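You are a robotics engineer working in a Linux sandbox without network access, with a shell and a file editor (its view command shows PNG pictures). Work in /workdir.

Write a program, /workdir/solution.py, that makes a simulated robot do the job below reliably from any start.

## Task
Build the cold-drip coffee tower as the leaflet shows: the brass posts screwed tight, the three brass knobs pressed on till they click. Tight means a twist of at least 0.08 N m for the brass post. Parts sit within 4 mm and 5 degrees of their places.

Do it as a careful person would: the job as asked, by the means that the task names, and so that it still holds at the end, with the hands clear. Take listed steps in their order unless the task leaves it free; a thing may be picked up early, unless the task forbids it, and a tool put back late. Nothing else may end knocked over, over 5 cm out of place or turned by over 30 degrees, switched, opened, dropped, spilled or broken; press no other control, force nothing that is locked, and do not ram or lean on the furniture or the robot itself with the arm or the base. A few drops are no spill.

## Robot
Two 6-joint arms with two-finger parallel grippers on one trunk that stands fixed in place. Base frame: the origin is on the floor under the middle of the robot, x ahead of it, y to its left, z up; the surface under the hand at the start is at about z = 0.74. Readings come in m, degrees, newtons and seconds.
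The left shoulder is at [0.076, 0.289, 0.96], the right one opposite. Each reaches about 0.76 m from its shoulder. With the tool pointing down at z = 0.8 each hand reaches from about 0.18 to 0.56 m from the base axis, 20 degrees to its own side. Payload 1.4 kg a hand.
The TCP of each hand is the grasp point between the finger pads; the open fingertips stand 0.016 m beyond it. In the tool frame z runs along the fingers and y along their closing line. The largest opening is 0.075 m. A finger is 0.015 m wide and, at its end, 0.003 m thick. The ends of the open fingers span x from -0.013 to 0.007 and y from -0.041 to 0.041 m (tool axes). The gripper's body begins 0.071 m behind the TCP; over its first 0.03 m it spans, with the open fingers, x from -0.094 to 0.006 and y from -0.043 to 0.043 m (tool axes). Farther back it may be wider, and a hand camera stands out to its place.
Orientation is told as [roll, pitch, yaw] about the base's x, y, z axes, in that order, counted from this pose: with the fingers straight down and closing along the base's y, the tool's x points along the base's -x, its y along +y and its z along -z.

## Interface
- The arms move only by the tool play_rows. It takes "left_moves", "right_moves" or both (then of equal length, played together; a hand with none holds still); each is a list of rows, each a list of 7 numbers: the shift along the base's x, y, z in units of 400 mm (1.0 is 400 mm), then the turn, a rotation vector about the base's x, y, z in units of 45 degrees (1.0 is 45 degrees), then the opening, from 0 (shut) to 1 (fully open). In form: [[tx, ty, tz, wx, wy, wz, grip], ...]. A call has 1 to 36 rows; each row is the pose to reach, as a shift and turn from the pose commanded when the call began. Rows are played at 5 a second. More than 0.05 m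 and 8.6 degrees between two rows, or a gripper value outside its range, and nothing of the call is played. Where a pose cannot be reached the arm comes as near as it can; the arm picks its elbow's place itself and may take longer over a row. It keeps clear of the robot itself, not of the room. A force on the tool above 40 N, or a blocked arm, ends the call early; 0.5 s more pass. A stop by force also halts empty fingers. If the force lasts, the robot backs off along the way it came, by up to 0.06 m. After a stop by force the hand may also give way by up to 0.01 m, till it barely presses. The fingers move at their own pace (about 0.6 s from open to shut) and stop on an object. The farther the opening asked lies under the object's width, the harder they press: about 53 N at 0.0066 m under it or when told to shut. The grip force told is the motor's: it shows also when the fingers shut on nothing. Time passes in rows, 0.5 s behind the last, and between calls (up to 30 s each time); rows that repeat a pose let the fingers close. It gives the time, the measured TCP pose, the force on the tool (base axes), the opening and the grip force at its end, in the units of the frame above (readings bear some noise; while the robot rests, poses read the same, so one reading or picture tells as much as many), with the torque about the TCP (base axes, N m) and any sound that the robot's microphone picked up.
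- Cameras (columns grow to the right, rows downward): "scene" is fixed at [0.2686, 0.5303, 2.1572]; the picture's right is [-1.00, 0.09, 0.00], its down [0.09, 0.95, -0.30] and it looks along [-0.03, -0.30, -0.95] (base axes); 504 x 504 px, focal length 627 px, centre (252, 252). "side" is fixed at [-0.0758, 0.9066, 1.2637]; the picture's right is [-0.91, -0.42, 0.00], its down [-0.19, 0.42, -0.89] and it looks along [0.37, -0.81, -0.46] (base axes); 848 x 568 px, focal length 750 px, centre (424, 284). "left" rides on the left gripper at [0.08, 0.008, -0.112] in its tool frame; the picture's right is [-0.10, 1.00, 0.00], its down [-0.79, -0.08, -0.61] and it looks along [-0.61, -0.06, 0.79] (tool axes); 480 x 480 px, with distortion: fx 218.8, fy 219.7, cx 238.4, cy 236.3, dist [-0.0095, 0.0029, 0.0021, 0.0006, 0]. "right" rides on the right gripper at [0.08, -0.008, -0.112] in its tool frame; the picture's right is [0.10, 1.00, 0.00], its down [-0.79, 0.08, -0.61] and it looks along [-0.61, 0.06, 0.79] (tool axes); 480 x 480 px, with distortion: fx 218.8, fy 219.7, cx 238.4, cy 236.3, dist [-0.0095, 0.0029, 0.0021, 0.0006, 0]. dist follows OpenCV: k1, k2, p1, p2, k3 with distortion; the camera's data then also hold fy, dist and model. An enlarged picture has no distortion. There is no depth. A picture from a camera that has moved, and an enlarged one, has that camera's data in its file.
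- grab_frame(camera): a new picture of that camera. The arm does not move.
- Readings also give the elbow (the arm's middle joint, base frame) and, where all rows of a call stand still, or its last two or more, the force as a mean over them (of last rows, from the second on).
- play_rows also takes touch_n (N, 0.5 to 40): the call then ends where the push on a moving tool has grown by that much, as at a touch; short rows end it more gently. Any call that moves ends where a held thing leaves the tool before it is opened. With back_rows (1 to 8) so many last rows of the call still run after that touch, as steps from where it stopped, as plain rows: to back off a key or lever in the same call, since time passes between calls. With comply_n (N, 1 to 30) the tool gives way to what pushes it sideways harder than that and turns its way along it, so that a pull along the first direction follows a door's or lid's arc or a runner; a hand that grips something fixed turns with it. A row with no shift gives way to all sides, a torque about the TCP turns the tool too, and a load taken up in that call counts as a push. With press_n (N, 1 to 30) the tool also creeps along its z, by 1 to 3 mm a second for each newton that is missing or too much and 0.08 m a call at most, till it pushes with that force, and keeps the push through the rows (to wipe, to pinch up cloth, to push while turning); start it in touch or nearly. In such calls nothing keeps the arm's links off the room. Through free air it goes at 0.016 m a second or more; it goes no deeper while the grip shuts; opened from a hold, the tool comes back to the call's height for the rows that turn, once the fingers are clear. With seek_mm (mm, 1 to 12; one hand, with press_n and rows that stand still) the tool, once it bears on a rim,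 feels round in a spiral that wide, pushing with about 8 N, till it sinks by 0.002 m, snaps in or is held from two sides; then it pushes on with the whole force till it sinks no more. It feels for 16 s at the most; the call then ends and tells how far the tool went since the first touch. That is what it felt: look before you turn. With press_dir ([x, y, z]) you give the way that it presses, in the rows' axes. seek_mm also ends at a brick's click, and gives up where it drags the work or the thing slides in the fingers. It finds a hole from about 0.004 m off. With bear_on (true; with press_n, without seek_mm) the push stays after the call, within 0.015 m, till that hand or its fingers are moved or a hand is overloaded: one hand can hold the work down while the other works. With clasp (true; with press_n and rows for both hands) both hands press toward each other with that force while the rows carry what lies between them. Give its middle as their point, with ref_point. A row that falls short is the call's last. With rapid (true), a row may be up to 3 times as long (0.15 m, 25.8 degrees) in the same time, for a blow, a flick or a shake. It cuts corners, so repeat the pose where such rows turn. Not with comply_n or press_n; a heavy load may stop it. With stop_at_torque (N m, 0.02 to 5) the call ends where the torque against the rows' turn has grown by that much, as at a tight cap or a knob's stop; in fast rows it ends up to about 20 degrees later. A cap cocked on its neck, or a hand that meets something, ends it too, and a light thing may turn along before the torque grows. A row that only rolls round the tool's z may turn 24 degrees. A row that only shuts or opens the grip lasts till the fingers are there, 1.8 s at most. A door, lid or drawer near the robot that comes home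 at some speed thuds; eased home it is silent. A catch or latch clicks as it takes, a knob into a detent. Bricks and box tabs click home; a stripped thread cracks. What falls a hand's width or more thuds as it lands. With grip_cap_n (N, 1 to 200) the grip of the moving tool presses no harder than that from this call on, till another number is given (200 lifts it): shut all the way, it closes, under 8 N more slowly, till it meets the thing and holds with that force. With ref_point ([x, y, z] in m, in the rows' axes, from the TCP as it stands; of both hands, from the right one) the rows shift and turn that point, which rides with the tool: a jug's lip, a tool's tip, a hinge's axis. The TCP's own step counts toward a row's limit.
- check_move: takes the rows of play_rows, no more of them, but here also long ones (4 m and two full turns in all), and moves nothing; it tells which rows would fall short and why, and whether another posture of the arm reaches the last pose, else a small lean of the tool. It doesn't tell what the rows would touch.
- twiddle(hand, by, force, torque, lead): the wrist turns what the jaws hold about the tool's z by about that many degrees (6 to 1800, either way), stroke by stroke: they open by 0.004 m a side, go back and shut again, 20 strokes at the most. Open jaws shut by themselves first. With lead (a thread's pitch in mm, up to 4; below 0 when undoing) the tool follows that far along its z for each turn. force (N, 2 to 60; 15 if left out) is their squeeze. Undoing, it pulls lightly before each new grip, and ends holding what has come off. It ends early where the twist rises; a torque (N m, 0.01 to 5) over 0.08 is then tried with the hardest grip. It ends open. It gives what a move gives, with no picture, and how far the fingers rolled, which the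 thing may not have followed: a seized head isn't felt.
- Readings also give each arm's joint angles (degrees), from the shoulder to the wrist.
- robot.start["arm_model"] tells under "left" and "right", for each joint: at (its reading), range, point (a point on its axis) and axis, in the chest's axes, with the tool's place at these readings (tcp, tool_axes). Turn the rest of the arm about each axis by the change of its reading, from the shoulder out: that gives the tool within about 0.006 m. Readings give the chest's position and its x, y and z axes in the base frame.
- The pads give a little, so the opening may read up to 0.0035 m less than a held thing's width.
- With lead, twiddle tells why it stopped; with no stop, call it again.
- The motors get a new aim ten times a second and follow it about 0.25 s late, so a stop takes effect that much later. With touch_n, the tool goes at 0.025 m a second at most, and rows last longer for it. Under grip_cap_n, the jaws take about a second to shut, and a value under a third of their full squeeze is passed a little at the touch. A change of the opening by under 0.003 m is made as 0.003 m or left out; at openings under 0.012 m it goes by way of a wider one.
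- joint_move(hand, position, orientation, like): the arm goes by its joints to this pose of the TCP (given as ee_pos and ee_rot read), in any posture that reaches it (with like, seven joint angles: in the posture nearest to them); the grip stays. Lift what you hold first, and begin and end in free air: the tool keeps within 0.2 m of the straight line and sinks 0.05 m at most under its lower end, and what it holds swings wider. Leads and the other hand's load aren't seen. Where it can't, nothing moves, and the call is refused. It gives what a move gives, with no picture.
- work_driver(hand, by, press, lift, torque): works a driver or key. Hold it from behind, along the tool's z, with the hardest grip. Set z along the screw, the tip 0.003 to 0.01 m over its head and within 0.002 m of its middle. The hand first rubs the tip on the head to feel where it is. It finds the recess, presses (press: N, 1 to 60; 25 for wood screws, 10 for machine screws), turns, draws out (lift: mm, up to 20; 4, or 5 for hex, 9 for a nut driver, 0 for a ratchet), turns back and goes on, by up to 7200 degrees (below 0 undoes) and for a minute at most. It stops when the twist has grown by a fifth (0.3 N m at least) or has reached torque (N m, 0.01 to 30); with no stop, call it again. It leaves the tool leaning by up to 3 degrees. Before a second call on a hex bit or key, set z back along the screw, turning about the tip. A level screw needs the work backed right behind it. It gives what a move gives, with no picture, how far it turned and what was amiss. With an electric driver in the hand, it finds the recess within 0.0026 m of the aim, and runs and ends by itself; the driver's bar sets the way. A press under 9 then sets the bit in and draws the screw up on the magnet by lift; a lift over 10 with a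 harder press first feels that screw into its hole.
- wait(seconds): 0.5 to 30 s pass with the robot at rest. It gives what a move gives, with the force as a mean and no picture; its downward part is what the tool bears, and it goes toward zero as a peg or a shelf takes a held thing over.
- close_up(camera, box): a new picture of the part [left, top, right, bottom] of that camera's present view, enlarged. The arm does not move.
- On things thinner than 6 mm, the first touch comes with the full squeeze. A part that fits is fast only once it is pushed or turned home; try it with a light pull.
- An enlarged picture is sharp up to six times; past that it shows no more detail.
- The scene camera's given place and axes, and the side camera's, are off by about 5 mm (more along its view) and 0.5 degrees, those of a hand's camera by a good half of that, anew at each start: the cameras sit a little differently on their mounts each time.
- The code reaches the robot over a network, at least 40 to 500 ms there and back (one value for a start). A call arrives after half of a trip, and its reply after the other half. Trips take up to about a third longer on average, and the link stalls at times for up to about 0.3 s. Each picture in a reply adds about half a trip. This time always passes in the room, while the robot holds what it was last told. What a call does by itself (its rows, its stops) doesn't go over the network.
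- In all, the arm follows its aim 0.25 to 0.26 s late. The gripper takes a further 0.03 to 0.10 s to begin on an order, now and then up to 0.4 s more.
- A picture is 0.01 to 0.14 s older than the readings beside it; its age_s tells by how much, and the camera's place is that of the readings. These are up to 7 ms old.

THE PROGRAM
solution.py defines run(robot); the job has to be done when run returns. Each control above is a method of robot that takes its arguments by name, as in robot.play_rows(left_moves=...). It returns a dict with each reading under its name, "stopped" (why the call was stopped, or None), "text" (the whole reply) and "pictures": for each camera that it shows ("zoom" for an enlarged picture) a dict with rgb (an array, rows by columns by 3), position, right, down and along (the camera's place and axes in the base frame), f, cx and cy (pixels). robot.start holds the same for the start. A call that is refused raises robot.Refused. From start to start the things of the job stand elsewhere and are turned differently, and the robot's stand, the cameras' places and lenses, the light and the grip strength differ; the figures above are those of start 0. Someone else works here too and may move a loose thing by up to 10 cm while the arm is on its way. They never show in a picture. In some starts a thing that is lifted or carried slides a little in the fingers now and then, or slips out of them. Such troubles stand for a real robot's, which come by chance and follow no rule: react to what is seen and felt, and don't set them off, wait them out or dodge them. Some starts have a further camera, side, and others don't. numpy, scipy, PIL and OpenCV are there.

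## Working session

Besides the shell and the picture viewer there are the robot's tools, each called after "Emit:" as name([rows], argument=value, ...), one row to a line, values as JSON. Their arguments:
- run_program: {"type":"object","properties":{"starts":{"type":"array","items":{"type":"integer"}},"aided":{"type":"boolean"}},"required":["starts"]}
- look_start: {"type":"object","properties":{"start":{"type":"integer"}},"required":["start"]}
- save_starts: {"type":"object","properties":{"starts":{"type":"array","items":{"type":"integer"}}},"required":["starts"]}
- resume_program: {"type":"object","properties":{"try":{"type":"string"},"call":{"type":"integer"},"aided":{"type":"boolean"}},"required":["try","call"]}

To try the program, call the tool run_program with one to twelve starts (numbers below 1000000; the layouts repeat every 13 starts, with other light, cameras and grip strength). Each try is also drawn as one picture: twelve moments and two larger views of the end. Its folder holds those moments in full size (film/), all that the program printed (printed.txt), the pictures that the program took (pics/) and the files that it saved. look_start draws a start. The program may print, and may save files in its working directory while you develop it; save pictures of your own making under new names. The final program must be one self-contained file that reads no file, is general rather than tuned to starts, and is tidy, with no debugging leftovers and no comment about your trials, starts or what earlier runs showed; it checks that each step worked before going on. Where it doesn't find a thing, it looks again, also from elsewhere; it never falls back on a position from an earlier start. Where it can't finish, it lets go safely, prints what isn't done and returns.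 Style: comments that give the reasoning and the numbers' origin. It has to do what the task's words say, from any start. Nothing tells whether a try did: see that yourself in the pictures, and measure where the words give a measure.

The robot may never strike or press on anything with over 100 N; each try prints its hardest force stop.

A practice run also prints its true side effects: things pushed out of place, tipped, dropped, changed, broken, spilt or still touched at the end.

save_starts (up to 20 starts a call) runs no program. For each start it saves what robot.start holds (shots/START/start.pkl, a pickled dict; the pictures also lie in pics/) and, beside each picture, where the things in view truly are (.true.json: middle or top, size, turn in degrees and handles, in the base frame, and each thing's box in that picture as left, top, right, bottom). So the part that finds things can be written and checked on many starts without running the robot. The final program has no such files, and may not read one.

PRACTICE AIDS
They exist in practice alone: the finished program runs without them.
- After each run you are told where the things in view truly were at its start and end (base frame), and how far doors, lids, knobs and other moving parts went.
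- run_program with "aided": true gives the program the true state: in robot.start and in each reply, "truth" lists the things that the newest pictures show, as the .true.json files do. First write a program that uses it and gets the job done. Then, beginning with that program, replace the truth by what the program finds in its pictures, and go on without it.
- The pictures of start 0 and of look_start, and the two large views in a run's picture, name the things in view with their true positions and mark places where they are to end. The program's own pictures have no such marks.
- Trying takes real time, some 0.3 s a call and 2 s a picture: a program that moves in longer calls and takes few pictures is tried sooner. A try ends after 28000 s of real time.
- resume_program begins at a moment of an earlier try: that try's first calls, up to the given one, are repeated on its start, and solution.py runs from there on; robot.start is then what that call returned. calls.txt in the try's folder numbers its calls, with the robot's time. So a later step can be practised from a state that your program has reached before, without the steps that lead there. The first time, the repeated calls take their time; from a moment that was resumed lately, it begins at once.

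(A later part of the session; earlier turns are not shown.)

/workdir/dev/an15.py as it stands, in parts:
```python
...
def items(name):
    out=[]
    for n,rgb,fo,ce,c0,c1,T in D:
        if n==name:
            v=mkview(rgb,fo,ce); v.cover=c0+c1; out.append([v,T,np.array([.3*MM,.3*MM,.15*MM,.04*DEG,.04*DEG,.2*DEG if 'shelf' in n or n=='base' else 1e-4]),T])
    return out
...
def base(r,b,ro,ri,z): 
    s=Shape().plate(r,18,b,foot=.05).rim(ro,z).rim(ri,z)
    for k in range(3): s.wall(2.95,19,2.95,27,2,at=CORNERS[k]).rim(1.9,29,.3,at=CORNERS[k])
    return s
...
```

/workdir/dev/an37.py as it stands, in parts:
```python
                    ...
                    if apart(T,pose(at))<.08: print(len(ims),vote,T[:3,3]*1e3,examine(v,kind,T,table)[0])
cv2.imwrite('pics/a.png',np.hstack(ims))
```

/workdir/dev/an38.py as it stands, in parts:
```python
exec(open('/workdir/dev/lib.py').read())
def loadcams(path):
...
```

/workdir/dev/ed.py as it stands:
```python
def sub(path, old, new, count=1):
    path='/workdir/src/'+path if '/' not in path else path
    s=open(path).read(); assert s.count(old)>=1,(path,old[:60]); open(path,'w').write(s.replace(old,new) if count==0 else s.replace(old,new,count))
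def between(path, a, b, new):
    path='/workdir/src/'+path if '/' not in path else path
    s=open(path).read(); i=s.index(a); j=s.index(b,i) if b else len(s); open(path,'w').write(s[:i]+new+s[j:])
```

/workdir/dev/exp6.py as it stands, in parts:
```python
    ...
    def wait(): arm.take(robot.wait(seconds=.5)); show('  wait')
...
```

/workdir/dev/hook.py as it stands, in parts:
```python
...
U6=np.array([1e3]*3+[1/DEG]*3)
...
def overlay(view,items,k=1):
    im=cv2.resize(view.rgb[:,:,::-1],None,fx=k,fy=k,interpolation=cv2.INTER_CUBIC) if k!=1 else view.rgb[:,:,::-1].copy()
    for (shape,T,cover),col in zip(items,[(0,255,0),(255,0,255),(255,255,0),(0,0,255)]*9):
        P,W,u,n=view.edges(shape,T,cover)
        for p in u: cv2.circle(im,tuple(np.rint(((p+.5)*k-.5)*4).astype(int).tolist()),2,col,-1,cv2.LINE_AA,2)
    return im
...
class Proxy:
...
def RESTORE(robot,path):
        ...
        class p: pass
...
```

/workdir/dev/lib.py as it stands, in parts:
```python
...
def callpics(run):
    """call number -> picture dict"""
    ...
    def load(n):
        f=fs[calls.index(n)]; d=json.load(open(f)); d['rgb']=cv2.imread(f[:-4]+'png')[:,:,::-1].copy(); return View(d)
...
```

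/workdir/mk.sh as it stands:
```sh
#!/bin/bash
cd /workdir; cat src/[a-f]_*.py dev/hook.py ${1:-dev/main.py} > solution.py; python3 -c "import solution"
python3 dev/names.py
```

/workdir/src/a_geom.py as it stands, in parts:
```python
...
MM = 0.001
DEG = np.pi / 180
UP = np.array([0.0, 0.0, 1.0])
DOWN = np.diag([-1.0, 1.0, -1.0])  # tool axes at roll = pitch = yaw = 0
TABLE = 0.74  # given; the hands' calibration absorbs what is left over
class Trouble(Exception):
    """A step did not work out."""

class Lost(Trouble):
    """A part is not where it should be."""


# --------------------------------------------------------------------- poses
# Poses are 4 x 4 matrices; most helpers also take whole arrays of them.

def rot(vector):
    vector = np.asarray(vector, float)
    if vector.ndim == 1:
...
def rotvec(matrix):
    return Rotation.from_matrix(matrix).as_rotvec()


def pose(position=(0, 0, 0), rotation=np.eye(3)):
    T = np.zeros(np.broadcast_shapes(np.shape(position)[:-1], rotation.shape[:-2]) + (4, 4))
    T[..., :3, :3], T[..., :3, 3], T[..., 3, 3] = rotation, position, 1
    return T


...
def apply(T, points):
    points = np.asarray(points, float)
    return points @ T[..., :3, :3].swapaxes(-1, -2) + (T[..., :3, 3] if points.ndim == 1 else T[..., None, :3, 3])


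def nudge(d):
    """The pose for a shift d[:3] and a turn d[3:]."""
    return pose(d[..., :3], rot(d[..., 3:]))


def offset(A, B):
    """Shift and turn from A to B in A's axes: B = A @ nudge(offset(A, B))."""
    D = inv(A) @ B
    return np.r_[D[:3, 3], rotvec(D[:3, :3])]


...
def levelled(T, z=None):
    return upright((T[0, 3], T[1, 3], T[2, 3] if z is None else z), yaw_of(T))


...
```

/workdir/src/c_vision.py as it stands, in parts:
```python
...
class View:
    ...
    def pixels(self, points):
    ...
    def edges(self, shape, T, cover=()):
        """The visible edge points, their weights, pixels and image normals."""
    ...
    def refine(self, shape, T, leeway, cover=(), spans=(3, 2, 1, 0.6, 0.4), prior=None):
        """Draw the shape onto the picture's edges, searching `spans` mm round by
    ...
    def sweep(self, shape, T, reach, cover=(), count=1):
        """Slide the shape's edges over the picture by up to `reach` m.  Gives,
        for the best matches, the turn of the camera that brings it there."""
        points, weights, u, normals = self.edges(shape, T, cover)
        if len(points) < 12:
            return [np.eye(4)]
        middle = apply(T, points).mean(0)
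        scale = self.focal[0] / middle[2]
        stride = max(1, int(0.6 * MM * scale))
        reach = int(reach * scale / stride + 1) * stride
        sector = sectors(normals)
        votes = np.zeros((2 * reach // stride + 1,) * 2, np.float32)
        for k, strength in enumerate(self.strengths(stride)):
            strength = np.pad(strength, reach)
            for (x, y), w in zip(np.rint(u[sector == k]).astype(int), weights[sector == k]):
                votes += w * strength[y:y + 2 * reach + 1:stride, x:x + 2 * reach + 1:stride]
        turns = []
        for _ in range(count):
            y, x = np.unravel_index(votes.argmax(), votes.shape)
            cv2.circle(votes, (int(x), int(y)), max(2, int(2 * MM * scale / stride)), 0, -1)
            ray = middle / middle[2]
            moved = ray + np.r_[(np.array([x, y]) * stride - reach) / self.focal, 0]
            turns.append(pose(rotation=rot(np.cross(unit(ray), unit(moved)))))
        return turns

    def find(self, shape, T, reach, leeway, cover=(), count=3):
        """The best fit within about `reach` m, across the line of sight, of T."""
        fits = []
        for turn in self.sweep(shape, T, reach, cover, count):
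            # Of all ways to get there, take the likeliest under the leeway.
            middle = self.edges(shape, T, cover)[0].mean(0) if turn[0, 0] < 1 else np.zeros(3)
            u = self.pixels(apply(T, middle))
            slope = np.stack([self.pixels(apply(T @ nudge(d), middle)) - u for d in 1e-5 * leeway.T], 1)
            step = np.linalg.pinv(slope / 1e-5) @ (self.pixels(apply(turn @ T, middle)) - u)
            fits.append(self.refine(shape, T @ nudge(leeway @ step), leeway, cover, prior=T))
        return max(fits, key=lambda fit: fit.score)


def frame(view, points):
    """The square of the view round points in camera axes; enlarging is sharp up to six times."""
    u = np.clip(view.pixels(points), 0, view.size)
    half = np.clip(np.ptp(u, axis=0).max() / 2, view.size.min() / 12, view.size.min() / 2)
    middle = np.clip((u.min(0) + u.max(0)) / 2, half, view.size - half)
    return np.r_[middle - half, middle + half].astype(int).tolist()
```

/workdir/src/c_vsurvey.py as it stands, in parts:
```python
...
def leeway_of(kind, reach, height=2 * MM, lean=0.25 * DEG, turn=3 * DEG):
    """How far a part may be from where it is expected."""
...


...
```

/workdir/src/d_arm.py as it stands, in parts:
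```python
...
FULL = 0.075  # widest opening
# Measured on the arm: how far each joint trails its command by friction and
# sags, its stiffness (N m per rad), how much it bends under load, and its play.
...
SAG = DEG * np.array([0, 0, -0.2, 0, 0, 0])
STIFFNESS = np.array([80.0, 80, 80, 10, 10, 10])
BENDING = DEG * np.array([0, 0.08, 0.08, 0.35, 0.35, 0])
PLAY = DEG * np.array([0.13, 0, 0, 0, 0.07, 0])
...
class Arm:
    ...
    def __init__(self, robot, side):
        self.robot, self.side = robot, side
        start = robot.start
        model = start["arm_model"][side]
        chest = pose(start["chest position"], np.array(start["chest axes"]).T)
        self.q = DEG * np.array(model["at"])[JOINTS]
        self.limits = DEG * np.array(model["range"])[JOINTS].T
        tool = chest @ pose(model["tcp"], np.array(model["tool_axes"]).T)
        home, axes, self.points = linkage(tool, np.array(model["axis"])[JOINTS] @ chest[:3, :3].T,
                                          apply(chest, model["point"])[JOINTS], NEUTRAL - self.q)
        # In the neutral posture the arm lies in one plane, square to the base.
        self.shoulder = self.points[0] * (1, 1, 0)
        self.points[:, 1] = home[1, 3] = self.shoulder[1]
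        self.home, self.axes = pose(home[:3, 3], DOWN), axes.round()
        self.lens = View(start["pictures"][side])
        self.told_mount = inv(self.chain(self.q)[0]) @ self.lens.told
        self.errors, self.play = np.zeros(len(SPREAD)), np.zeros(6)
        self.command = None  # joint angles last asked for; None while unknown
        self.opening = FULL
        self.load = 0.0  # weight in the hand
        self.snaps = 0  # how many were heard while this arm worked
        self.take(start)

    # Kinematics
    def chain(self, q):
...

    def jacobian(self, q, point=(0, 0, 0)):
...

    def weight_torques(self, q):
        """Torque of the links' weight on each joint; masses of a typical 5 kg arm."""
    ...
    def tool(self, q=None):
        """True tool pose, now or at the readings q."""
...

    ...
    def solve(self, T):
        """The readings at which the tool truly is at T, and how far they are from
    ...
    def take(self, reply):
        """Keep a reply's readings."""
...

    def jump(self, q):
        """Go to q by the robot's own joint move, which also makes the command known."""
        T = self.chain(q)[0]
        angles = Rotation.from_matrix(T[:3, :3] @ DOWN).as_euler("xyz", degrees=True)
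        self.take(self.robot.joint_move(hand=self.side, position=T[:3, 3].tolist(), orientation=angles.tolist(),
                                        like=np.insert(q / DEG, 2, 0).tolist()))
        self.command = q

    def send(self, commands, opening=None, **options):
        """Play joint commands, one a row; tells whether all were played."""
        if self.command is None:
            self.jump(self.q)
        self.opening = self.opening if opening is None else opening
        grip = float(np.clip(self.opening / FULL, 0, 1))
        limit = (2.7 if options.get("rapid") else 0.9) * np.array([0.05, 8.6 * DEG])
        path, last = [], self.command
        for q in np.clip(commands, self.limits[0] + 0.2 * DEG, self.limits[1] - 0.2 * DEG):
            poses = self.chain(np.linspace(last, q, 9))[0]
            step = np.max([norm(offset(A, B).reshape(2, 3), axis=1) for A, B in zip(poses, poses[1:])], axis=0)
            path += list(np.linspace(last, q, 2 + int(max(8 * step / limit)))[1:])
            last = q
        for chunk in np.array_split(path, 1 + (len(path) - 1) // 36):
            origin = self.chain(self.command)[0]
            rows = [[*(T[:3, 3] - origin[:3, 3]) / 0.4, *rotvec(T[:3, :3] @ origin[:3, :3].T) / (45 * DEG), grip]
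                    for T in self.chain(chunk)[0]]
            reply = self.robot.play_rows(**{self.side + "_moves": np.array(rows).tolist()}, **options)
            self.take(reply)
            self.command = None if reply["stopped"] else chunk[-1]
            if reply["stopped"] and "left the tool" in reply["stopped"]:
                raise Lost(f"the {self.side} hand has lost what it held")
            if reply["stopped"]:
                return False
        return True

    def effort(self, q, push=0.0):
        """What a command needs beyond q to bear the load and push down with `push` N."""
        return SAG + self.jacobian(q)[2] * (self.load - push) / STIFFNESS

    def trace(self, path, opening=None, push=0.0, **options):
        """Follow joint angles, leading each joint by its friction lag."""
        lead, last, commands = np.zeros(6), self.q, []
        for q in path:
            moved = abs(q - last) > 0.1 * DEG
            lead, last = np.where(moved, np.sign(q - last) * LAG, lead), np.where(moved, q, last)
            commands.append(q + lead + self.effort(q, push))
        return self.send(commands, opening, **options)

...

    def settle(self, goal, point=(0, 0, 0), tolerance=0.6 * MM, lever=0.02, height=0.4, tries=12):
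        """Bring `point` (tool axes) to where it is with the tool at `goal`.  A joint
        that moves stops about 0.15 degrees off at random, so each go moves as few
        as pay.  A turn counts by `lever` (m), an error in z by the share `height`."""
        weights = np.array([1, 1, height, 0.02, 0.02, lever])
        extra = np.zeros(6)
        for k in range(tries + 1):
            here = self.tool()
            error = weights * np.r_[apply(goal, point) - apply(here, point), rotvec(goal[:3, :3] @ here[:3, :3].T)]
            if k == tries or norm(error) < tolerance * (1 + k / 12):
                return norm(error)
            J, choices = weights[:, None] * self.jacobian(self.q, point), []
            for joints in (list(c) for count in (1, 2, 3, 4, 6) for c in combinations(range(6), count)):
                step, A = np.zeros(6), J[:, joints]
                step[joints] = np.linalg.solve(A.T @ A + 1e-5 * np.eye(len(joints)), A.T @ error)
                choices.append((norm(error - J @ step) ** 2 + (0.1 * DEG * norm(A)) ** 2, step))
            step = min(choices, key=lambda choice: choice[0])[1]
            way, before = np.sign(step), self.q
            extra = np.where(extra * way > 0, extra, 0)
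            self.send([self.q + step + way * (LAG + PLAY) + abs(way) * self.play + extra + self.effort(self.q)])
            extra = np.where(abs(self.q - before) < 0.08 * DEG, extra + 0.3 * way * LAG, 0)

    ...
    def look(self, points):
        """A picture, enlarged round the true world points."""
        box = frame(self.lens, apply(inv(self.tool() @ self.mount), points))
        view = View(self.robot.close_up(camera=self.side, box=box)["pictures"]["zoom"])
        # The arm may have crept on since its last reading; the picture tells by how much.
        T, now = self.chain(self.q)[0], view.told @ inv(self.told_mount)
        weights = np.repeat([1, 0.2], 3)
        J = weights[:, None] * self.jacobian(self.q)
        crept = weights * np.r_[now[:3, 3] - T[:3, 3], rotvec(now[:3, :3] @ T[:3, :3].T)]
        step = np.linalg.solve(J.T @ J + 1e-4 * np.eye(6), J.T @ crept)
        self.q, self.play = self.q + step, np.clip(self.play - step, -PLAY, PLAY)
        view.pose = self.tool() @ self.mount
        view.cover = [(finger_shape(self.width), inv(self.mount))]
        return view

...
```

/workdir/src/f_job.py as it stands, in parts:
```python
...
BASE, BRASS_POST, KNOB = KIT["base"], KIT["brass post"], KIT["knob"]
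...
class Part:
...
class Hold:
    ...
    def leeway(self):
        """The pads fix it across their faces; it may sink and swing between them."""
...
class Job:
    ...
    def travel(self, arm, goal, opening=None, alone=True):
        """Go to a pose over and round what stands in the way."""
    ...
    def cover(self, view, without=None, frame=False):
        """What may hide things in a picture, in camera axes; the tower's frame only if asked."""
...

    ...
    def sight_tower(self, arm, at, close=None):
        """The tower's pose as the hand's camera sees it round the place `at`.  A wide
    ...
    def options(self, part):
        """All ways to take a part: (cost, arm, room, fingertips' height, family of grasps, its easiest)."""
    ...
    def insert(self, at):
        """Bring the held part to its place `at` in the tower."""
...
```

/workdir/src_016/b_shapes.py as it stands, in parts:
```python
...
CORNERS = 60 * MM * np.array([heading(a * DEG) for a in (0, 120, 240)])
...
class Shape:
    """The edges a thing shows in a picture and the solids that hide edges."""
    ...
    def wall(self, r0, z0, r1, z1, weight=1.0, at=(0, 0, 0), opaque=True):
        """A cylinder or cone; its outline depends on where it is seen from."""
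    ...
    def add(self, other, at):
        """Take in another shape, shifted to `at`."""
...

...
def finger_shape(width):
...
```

```bash
cd /workdir; cp -r src src_017; python3 - <<'E'
exec(open('dev/ed.py').read())
between('src/c_vision.py','    def find(self','def frame(view','''    def find(self, shape, T, reach, leeway, cover=(), count=3):
        """The best fit within about `reach` m, across the line of sight, of T.  Where
        several look much alike, the one that strains the leeway least wins."""
        starts, points = [T], self.edges(shape, T, cover)[0]
        for turn in self.sweep(shape, T, reach, cover, count):
            # Of all ways to get there, take the likeliest under the leeway.
            middle = points.mean(0)
            u = self.pixels(apply(T, middle))
            slope = np.stack([self.pixels(apply(T @ nudge(d), middle)) - u for d in 1e-5 * leeway.T], 1)
            step = np.linalg.pinv(slope / 1e-5) @ (self.pixels(apply(turn @ T, middle)) - u)
            starts.append(T @ nudge(leeway @ step))
        fits = [self.refine(shape, start, leeway, cover, prior=T) for start in starts]
        if DEBUG: print([(round(f.score,2),offset(T,f.T)[:3]*1e3) for f in fits])
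        return max(fits, key=lambda fit: fit.score - 0.008 * norm(inv(leeway) @ offset(T, fit.T)) ** 2)


''')
sub('src/c_vision.py','            return [np.eye(4)]','            return []')
E
cat dev/ed.py; cat > dev/an39.py <<'E'
exec(open('/workdir/dev/lib.py').read())
DEBUG=True
L=callpics('017_start41'); job=RESTORE(None,'runs/017_start41/ck01_'+[f for f in os.listdir('runs/017_start41') if f.startswith('ck01')][0][5:]); 
P,Ts,_=pickle.load(open(sorted(_g.glob('runs/017_start41/dbg/0145*.pkl'))[0],'rb')); base=levelled(P@Ts[0][0],TABLE)
arm=job.arms[0]; v=L(147); v.pose=pickle.load(open('runs/017_start41/dbg/0147.pkl','rb'))[0]; v.cover=[(finger_shape(.03),inv(arm.mount))]
job.base=base; at=max(CORNERS,key=lambda a:apply(base,a)[0])+.018*UP
f=v.find(BASE.shape,inv(v.pose)@base,.01,leeway_of(BASE,.005,lean=.4*DEG),job.cover(v))
S=Shape().add(BASE.shape,np.zeros(3)).add(Shape().wall(7.41,5,7.41,85),at)
g=v.find(S,inv(v.pose)@base,.01,leeway_of(BASE,.005,lean=.4*DEG),job.cover(v))
cv2.imwrite('pics/a.png',np.hstack([overlay(v,[(BASE.shape,f.T,())]),overlay(v,[(S,g.T,())])]))
E
python3 dev/an39.py
```

```text
def sub(path, old, new, count=1):
    path='/workdir/src/'+path if '/' not in path else path
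    s=open(path).read(); assert s.count(old)>=1,(path,old[:60]); open(path,'w').write(s.replace(old,new) if count==0 else s.replace(old,new,count))
def between(path, a, b, new):
    path='/workdir/src/'+path if '/' not in path else path
    s=open(path).read(); i=s.index(a); j=s.index(b,i) if b else len(s); open(path,'w').write(s[:i]+new+s[j:])
[(0.2, array([-0.09, -1.02, -0.16])), (0.37, array([ 6.46, -8.1 ,  0.27])), (0.68, array([ 5.  , -9.77,  6.25])), (0.38, array([ 7.84, -9.22,  0.31]))]
[(0.21, array([-0.87,  0.66, -0.34])), (0.71, array([ 5.27, -9.94,  5.68])), (0.52, array([ 6.11, -8.2 ,  0.58])), (0.53, array([ 5.93, -8.25,  0.59]))]
```

View /workdir/pics/a.png

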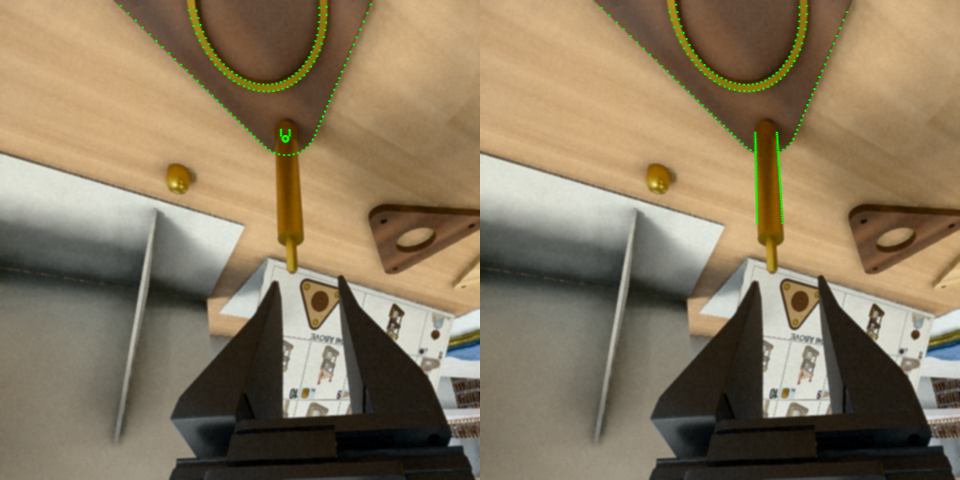

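```bash
cd /workdir; sed -n 144,153p runs/017_start41/calls.txt; sed -n 92p runs/017_start41/log.txt; cat >> dev/an39.py <<'E'
import json
calls=[int(l.split()[0]) for l in open(f'/workdir/runs/017_start41/calls.txt') if 'close_up' in l]
fs=sorted(_g.glob(f'/workdir/runs/017_start41/pics/*_zoom.json'),key=lambda f:int(os.path.basename(f).split('_')[0]))
for n in (145,147,152):
    d=json.load(open(fs[calls.index(n)])); P=pickle.load(open(sorted(_g.glob(f'runs/017_start41/dbg/0{n}*.pkl'))[0],'rb'))[0]
    told=L(n).told@inv(arm.told_mount); e=arm.errors.copy(); qt=arm.solve(P@inv(arm.mount))[0]
    print(n,d.get('age_s'),'q',qt/DEG,'read-vs-model',offset(arm.chain(qt)[0],told)*U6,'tau',arm.weight_torques(qt))
E
python3 dev/an39.py | tail -3
```

```text
144 223.8 s close_up
145 223.9 s close_up
146 231.0 s play_rows
147 231.1 s close_up
148 232.2 s play_rows
149 233.0 s play_rows
150 233.8 s play_rows
151 235.6 s play_rows
152 235.7 s close_up
153 236.8 s play_rows
[145 224] travel left [488.3   -3.13 904.56] gap 30.0 slack 3.2052592850145247
145 0.091 q [36.92 46.35 54.25 52.24 92.33  4.11] read-vs-model [-0.04 -0.34  0.01  0.08 -0.01  0.01] tau [ 0.   11.9   5.9   0.83 -0.03  0.  ]
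147 0.094 q [ 41.88  59.96  30.1   77.89 119.83  75.21] read-vs-model [ 0.9  -0.41 -0.53  0.07 -0.03  0.1 ] tau [ 0.   12.52  5.34  0.41 -0.34 -0.  ]
152 0.091 q [ 42.12  61.37  39.34  62.35 120.03  75.67] read-vs-model [-0.87  0.27  0.58 -0.03  0.04 -0.12] tau [ 0.   12.88  5.6   0.54 -0.33 -0.  ]
```

```bash
cd /workdir; sed -i '/if DEBUG: print/d' src/c_vision.py; ls runs/017_start41/ck01*; cat > dev/m_41.py <<'E'


def run(robot):
    import glob
    job=RESTORE(robot,glob.glob('/workdir/runs/017_start41/ck01_*')[0]); job.robot.n=145
    arm=job.arms[0]; arm.command=None; arm.take(robot.wait(seconds=.5)); arm.opening=arm.width
    P,Ts,_=pickle.load(open(sorted(glob.glob('/workdir/runs/017_start41/dbg/0145*.pkl'))[0],'rb')); job.base=base=levelled(P@Ts[0][0],TABLE)
    at=max(CORNERS,key=lambda a:apply(base,a)[0])+.018*UP
    part=min((p for p in job.loose if p.kind is BRASS_POST),key=lambda p:p.T[1,3]); job.loose.append(Part(BRASS_POST,base@pose(at)))
    goal=arm.tool(DEG*np.array([41.88,59.96,30.1,77.89,119.83,75.21])); home=arm.tool()
    for k in range(2):
        job.travel(arm,goal,.03); print('end',arm.q/DEG,(arm.command-arm.q)/DEG)
        for j in range(3):
            job.base=base; T=job.sight_tower(arm,at+.03*UP); print(arm.q/DEG,offset(base@pose(at),T@pose(at))*U6)
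            if j==1: arm.take(robot.wait(seconds=1))
        job.base=base; job.travel(arm,home)
E
./mk.sh dev/m_41.py
```

```text
runs/017_start41/ck01_104.pkl
runs/017_start41/ck01_228.pkl
attr? fit any 976
```

Emit:
resume_program(try="017_start41", call=145)

```text
start 41: the program ran to its end; ended at 258 s after 14 calls; force stops 0; side effects: none; picture: runs/023_start41/film.png
truly, at the start (base frame, m): tower base middle [0.434, -0.037, 0.754], turned 67.0 degrees; black post middle [0.346, 0.254, 0.799], turned -115.0 degrees; black post middle [0.324, 0.207, 0.799], turned -115.0 degrees; black post middle [0.302, 0.16, 0.799], turned -115.0 degrees; dark shelf middle [0.549, 0.176, 0.745], turned 171.0 degrees; pale shelf middle [0.534, 0.347, 0.745], turned 148.0 degrees; glass carafe middle [0.34, -0.352, 0.774], turned 107.0 degrees; grounds cup middle [0.477, -0.201, 0.764], turned -159.0 degrees; drip screen middle [0.344, -0.197, 0.75], turned 87.0 degrees; blue water tank middle [0.574, -0.249, 0.779], turned -180.0 degrees; tank lid middle [0.512, -0.378, 0.755], turned 84.0 degrees; brass post middle [0.397, 0.23, 0.81], turned -115.0 degrees; brass knob middle [0.582, -0.065, 0.75], turned -3.0 degrees; brass post middle [0.375, 0.183, 0.81], turned -115.0 degrees; brass knob middle [0.294, -0.086, 0.75], turned 71.0 degrees; brass post middle [0.352, 0.136, 0.81], turned -115.0 degrees
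truly, at the end (base frame, m): tower base middle [0.434, -0.037, 0.754], turned 67.0 degrees; black post middle [0.346, 0.254, 0.799], turned -115.0 degrees; black post middle [0.324, 0.207, 0.799], turned -115.0 degrees; black post middle [0.302, 0.16, 0.799], turned -115.0 degrees; dark shelf middle [0.549, 0.176, 0.745], turned 171.0 degrees; pale shelf middle [0.534, 0.347, 0.745], turned 148.0 degrees; glass carafe middle [0.34, -0.352, 0.774], turned 107.0 degrees; grounds cup middle [0.477, -0.201, 0.764], turned -159.0 degrees; drip screen middle [0.344, -0.197, 0.75], turned 87.0 degrees; blue water tank middle [0.574, -0.249, 0.779], turned -180.0 degrees; tank lid middle [0.512, -0.378, 0.755], turned 84.0 degrees; brass post middle [0.397, 0.23, 0.81], turned -115.0 degrees; brass knob middle [0.582, -0.065, 0.75], turned -3.0 degrees; brass post middle [0.375, 0.183, 0.81], turned -115.0 degrees; brass knob middle [0.294, -0.086, 0.75], turned 71.0 degrees; brass post middle [0.495, -0.006, 0.818], turned -137.0 degrees
end [ 41.91  60.39  29.7   78.51 119.8   75.1 ] [-0.31  0.22 -0.27 -0.18  0.41 -0.24]
[ 41.86  60.24  29.9   78.49 119.82  75.08] [ 4.83 -9.91  6.87 -0.3  -0.24  0.03]
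[ 41.85  60.27  29.4   78.5  119.81  75.04] [ 2.69 -2.2   0.74  0.15 -0.02  0.2 ]
[ 41.84  60.35  29.23  78.58 119.82  75.04] [ 2.5  -2.02  0.46  0.15  0.    0.17]
end [ 41.78  58.81  32.6   76.79 119.91  74.9 ] [-0.18  1.79 -3.17  1.54  0.3  -0.04]
[ 41.75  58.63  32.19  76.71 119.94  74.82] [ 3.45 -3.72  2.53 -0.03 -0.09  0.29]
[ 41.75  58.65  32.06  76.75 119.93  74.82] [ 2.64 -0.76  0.09  0.13  0.02  0.25]
[ 41.74  58.71  31.93  76.82 119.94  74.82] [ 2.49 -0.83  0.16  0.14  0.01  0.25]
```

```bash
cd /workdir; python3 - <<'E'
exec(open('dev/ed.py').read())
# ---------------- geom
between('a_geom.py','class Lost(','# -----','''class Lost(Trouble):
    """A part is not where it should be."""


class TowerLost(Lost):
    """The tower is not where it should be."""


''')
# ---------------- arm
f='d_arm.py'
between(f,'# Measured on the arm: how far','STIFFNESS =','''# Measured on the arm: how far each joint trails its command by friction, idle and per
# N m of load; its stiffness (N m per rad), how much it bends per N m, and its play.
LAG = DEG * np.array([0.3, 0.26, 0.52, 0.38, 0.38, 0.36])
LAG_GROWTH = DEG * np.array([0, 0.06, 0, 0.21, 0.39, 0])
''')
sub(f,'''        self.opening = FULL
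        self.load''','''        self.rested = True
        self.opening = FULL
        self.load''')
sub(f,'''        self.take(start)
''','''        self.barred = []  # postures that the robot has refused
        self.take(start)
''')
between(f,'    def jump(self, q):','    def trace(self','''    def jump(self, q):
        """Go to q by the robot's own joint move, which also makes the command known."""
        T = self.chain(q)[0]
        angles = Rotation.from_matrix(T[:3, :3] @ DOWN).as_euler("xyz", degrees=True)
        try:
            self.take(self.robot.joint_move(hand=self.side, position=T[:3, 3].tolist(), orientation=angles.tolist(),
                                            like=np.insert(q / DEG, 2, 0).tolist()))
            self.command = self.q if self.reply["stopped"] else q
        except self.robot.Refused:
            self.command = self.q  # right but for the friction
        self.rested = False

    def rows(self, path):
        """The arguments of play_rows or check_move for a path of joint angles."""
        origin, grip = self.chain(self.command)[0], np.clip(self.opening / FULL, 0, 1)
        rows = [[*(T[:3, 3] - origin[:3, 3]) / 0.4, *rotvec(T[:3, :3] @ origin[:3, :3].T) / (45 * DEG), grip]
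                for T in self.chain(path)[0]]
        return {self.side + "_moves": np.array(rows).tolist()}

    def vet(self, goal):
        """Make sure that the robot, which shuns its own body, lets the hand go straight to `goal`."""
        q = self.solve(goal)[0]
        # Commands lead the joints by a few millimetres, which may be toward the body.
        path = np.linspace(self.command, self.solve(pose(MM * np.array([-3, 0, -3])) @ goal)[0], 4)[1:]
        if "meet the robot" in self.robot.check_move(**self.rows(path))["text"]:
            self.barred.append(q)
            raise Trouble(f"the {self.side} hand would come too near the robot")

    def send(self, commands, opening=None, **options):
        """Play joint commands, one a row; tells whether all were played."""
        self.opening = self.opening if opening is None else opening
        limit = (2.7 if options.get("rapid") else 0.9) * np.array([0.05, 8.6 * DEG])
        path, last = [], self.command
        for q in np.clip(commands, self.limits[0] + 0.2 * DEG, self.limits[1] - 0.2 * DEG):
            poses = self.chain(np.linspace(last, q, 9))[0]
            step = np.max([norm(offset(A, B).reshape(2, 3), axis=1) for A, B in zip(poses, poses[1:])], axis=0)
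            path += list(np.linspace(last, q, 2 + int(max(8 * step / limit)))[1:])
            last = q
        for chunk in np.array_split(path, 1 + (len(path) - 1) // 36):
            reply = self.robot.play_rows(**self.rows(chunk), **options)
            self.take(reply)
            self.command, self.rested = chunk[-1], False
            # After a stop, or a last row that fell short, the command is not the one sent.
            if reply["stopped"] or ("out of reach" in reply["text"] and self.astray()):
                self.jump(self.q)
                if "left the tool" in str(reply["stopped"]):
                    raise Lost(f"the {self.side} hand has lost what it held")
                return False
        return True

    def astray(self):
        """Whether the tool is farther from its command than friction and weight explain."""
        return norm(offset(*self.chain(np.array([self.q, self.command]))[0])[:3]) > 12 * MM

    def lag(self, q):
        return LAG + LAG_GROWTH * abs(self.weight_torques(q) - self.jacobian(q)[2] * self.load)

    def effort(self, q, push=0.0):
        """What a command needs beyond q to bear the load and push down with `push` N."""
        return self.jacobian(q)[2] * (self.load - push) / STIFFNESS

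''')
sub(f,'np.sign(q - last) * LAG, lead)','np.sign(q - last) * self.lag(q), lead)')
sub(f,'''    def settle(self, goal''','''    def nod(self, point, dz):
        """Move `point` (tool axes) up or down by the shoulder alone: one joint cannot stray from its arc."""
        turn = dz / self.jacobian(self.q, point)[2, 1]
        self.trace(self.q + np.outer((0.3, 0.55, 0.8, 1), turn * np.eye(6)[1]))

    def settle(self, goal''')
sub(f,'way, before = np.sign(step), self.q','way, before, lag = np.sign(step), self.q, self.lag(self.q)')
sub(f,'way * (LAG + PLAY)','way * (lag + PLAY)'); sub(f,'0.3 * way * LAG','0.3 * way * lag')
sub(f,'''        box = frame(self.lens,''','''        if not self.rested:
            # A picture is older than its readings, and the soft arm swings on for a moment.
            self.take(self.robot.wait(seconds=0.6))
            self.rested = True
        box = frame(self.lens,''')
sub(f,'''        self.command = None  # joint angles last asked for; None while unknown
''','''        self.command = self.q  # joint angles last asked for
''')
E
grep -n "def take" -A12 src/d_arm.py | head -16; python3 - <<'E'
import pickle,glob
r=[]
with open('/workdir/runs/023_start41/rec.pkl','rb') as f:
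    while True:
        try: r.append(pickle.load(f))
        except EOFError: break
for x in r: print(x[0],x[1],len(x[2].get('left_moves',[])),x[3]['time'],{k:v for k,v in x[3].items() if 'reach' in k or 'longer' in k})
E
```

```text
118:    def take(self, reply):
119-        """Keep a reply's readings."""
120-        def reading(name):
121-            return np.array(reply[f"{self.side}_{name}"], float)
122-        # Angles come in tenths of a degree; the position sharpens them.
123-        q = DEG * reading("joint angles")[JOINTS]
124-        J = self.jacobian(q)[:3]
125-        q = q + J.T @ np.linalg.solve(J @ J.T + 0.01 * np.eye(3), reading("ee_pos") - self.chain(q)[0][:3, 3])
126-        self.q, self.play = q, np.clip(self.play - (q - self.q), -PLAY, PLAY)
127-        self.width, self.moment, self.reply = float(reading("width")), reading("moment"), reply
128-        self.snaps += any(sound in str(reply.get("heard")) for sound in ("snap", "click"))
129-
130-    def jump(self, q):
146 joint_move 0 226.6 {}
147 play_rows 27 232.6 {}
151 play_rows 27 242.0 {}
152 play_rows 27 248.6 {}
156 play_rows 27 258.0 {}
```

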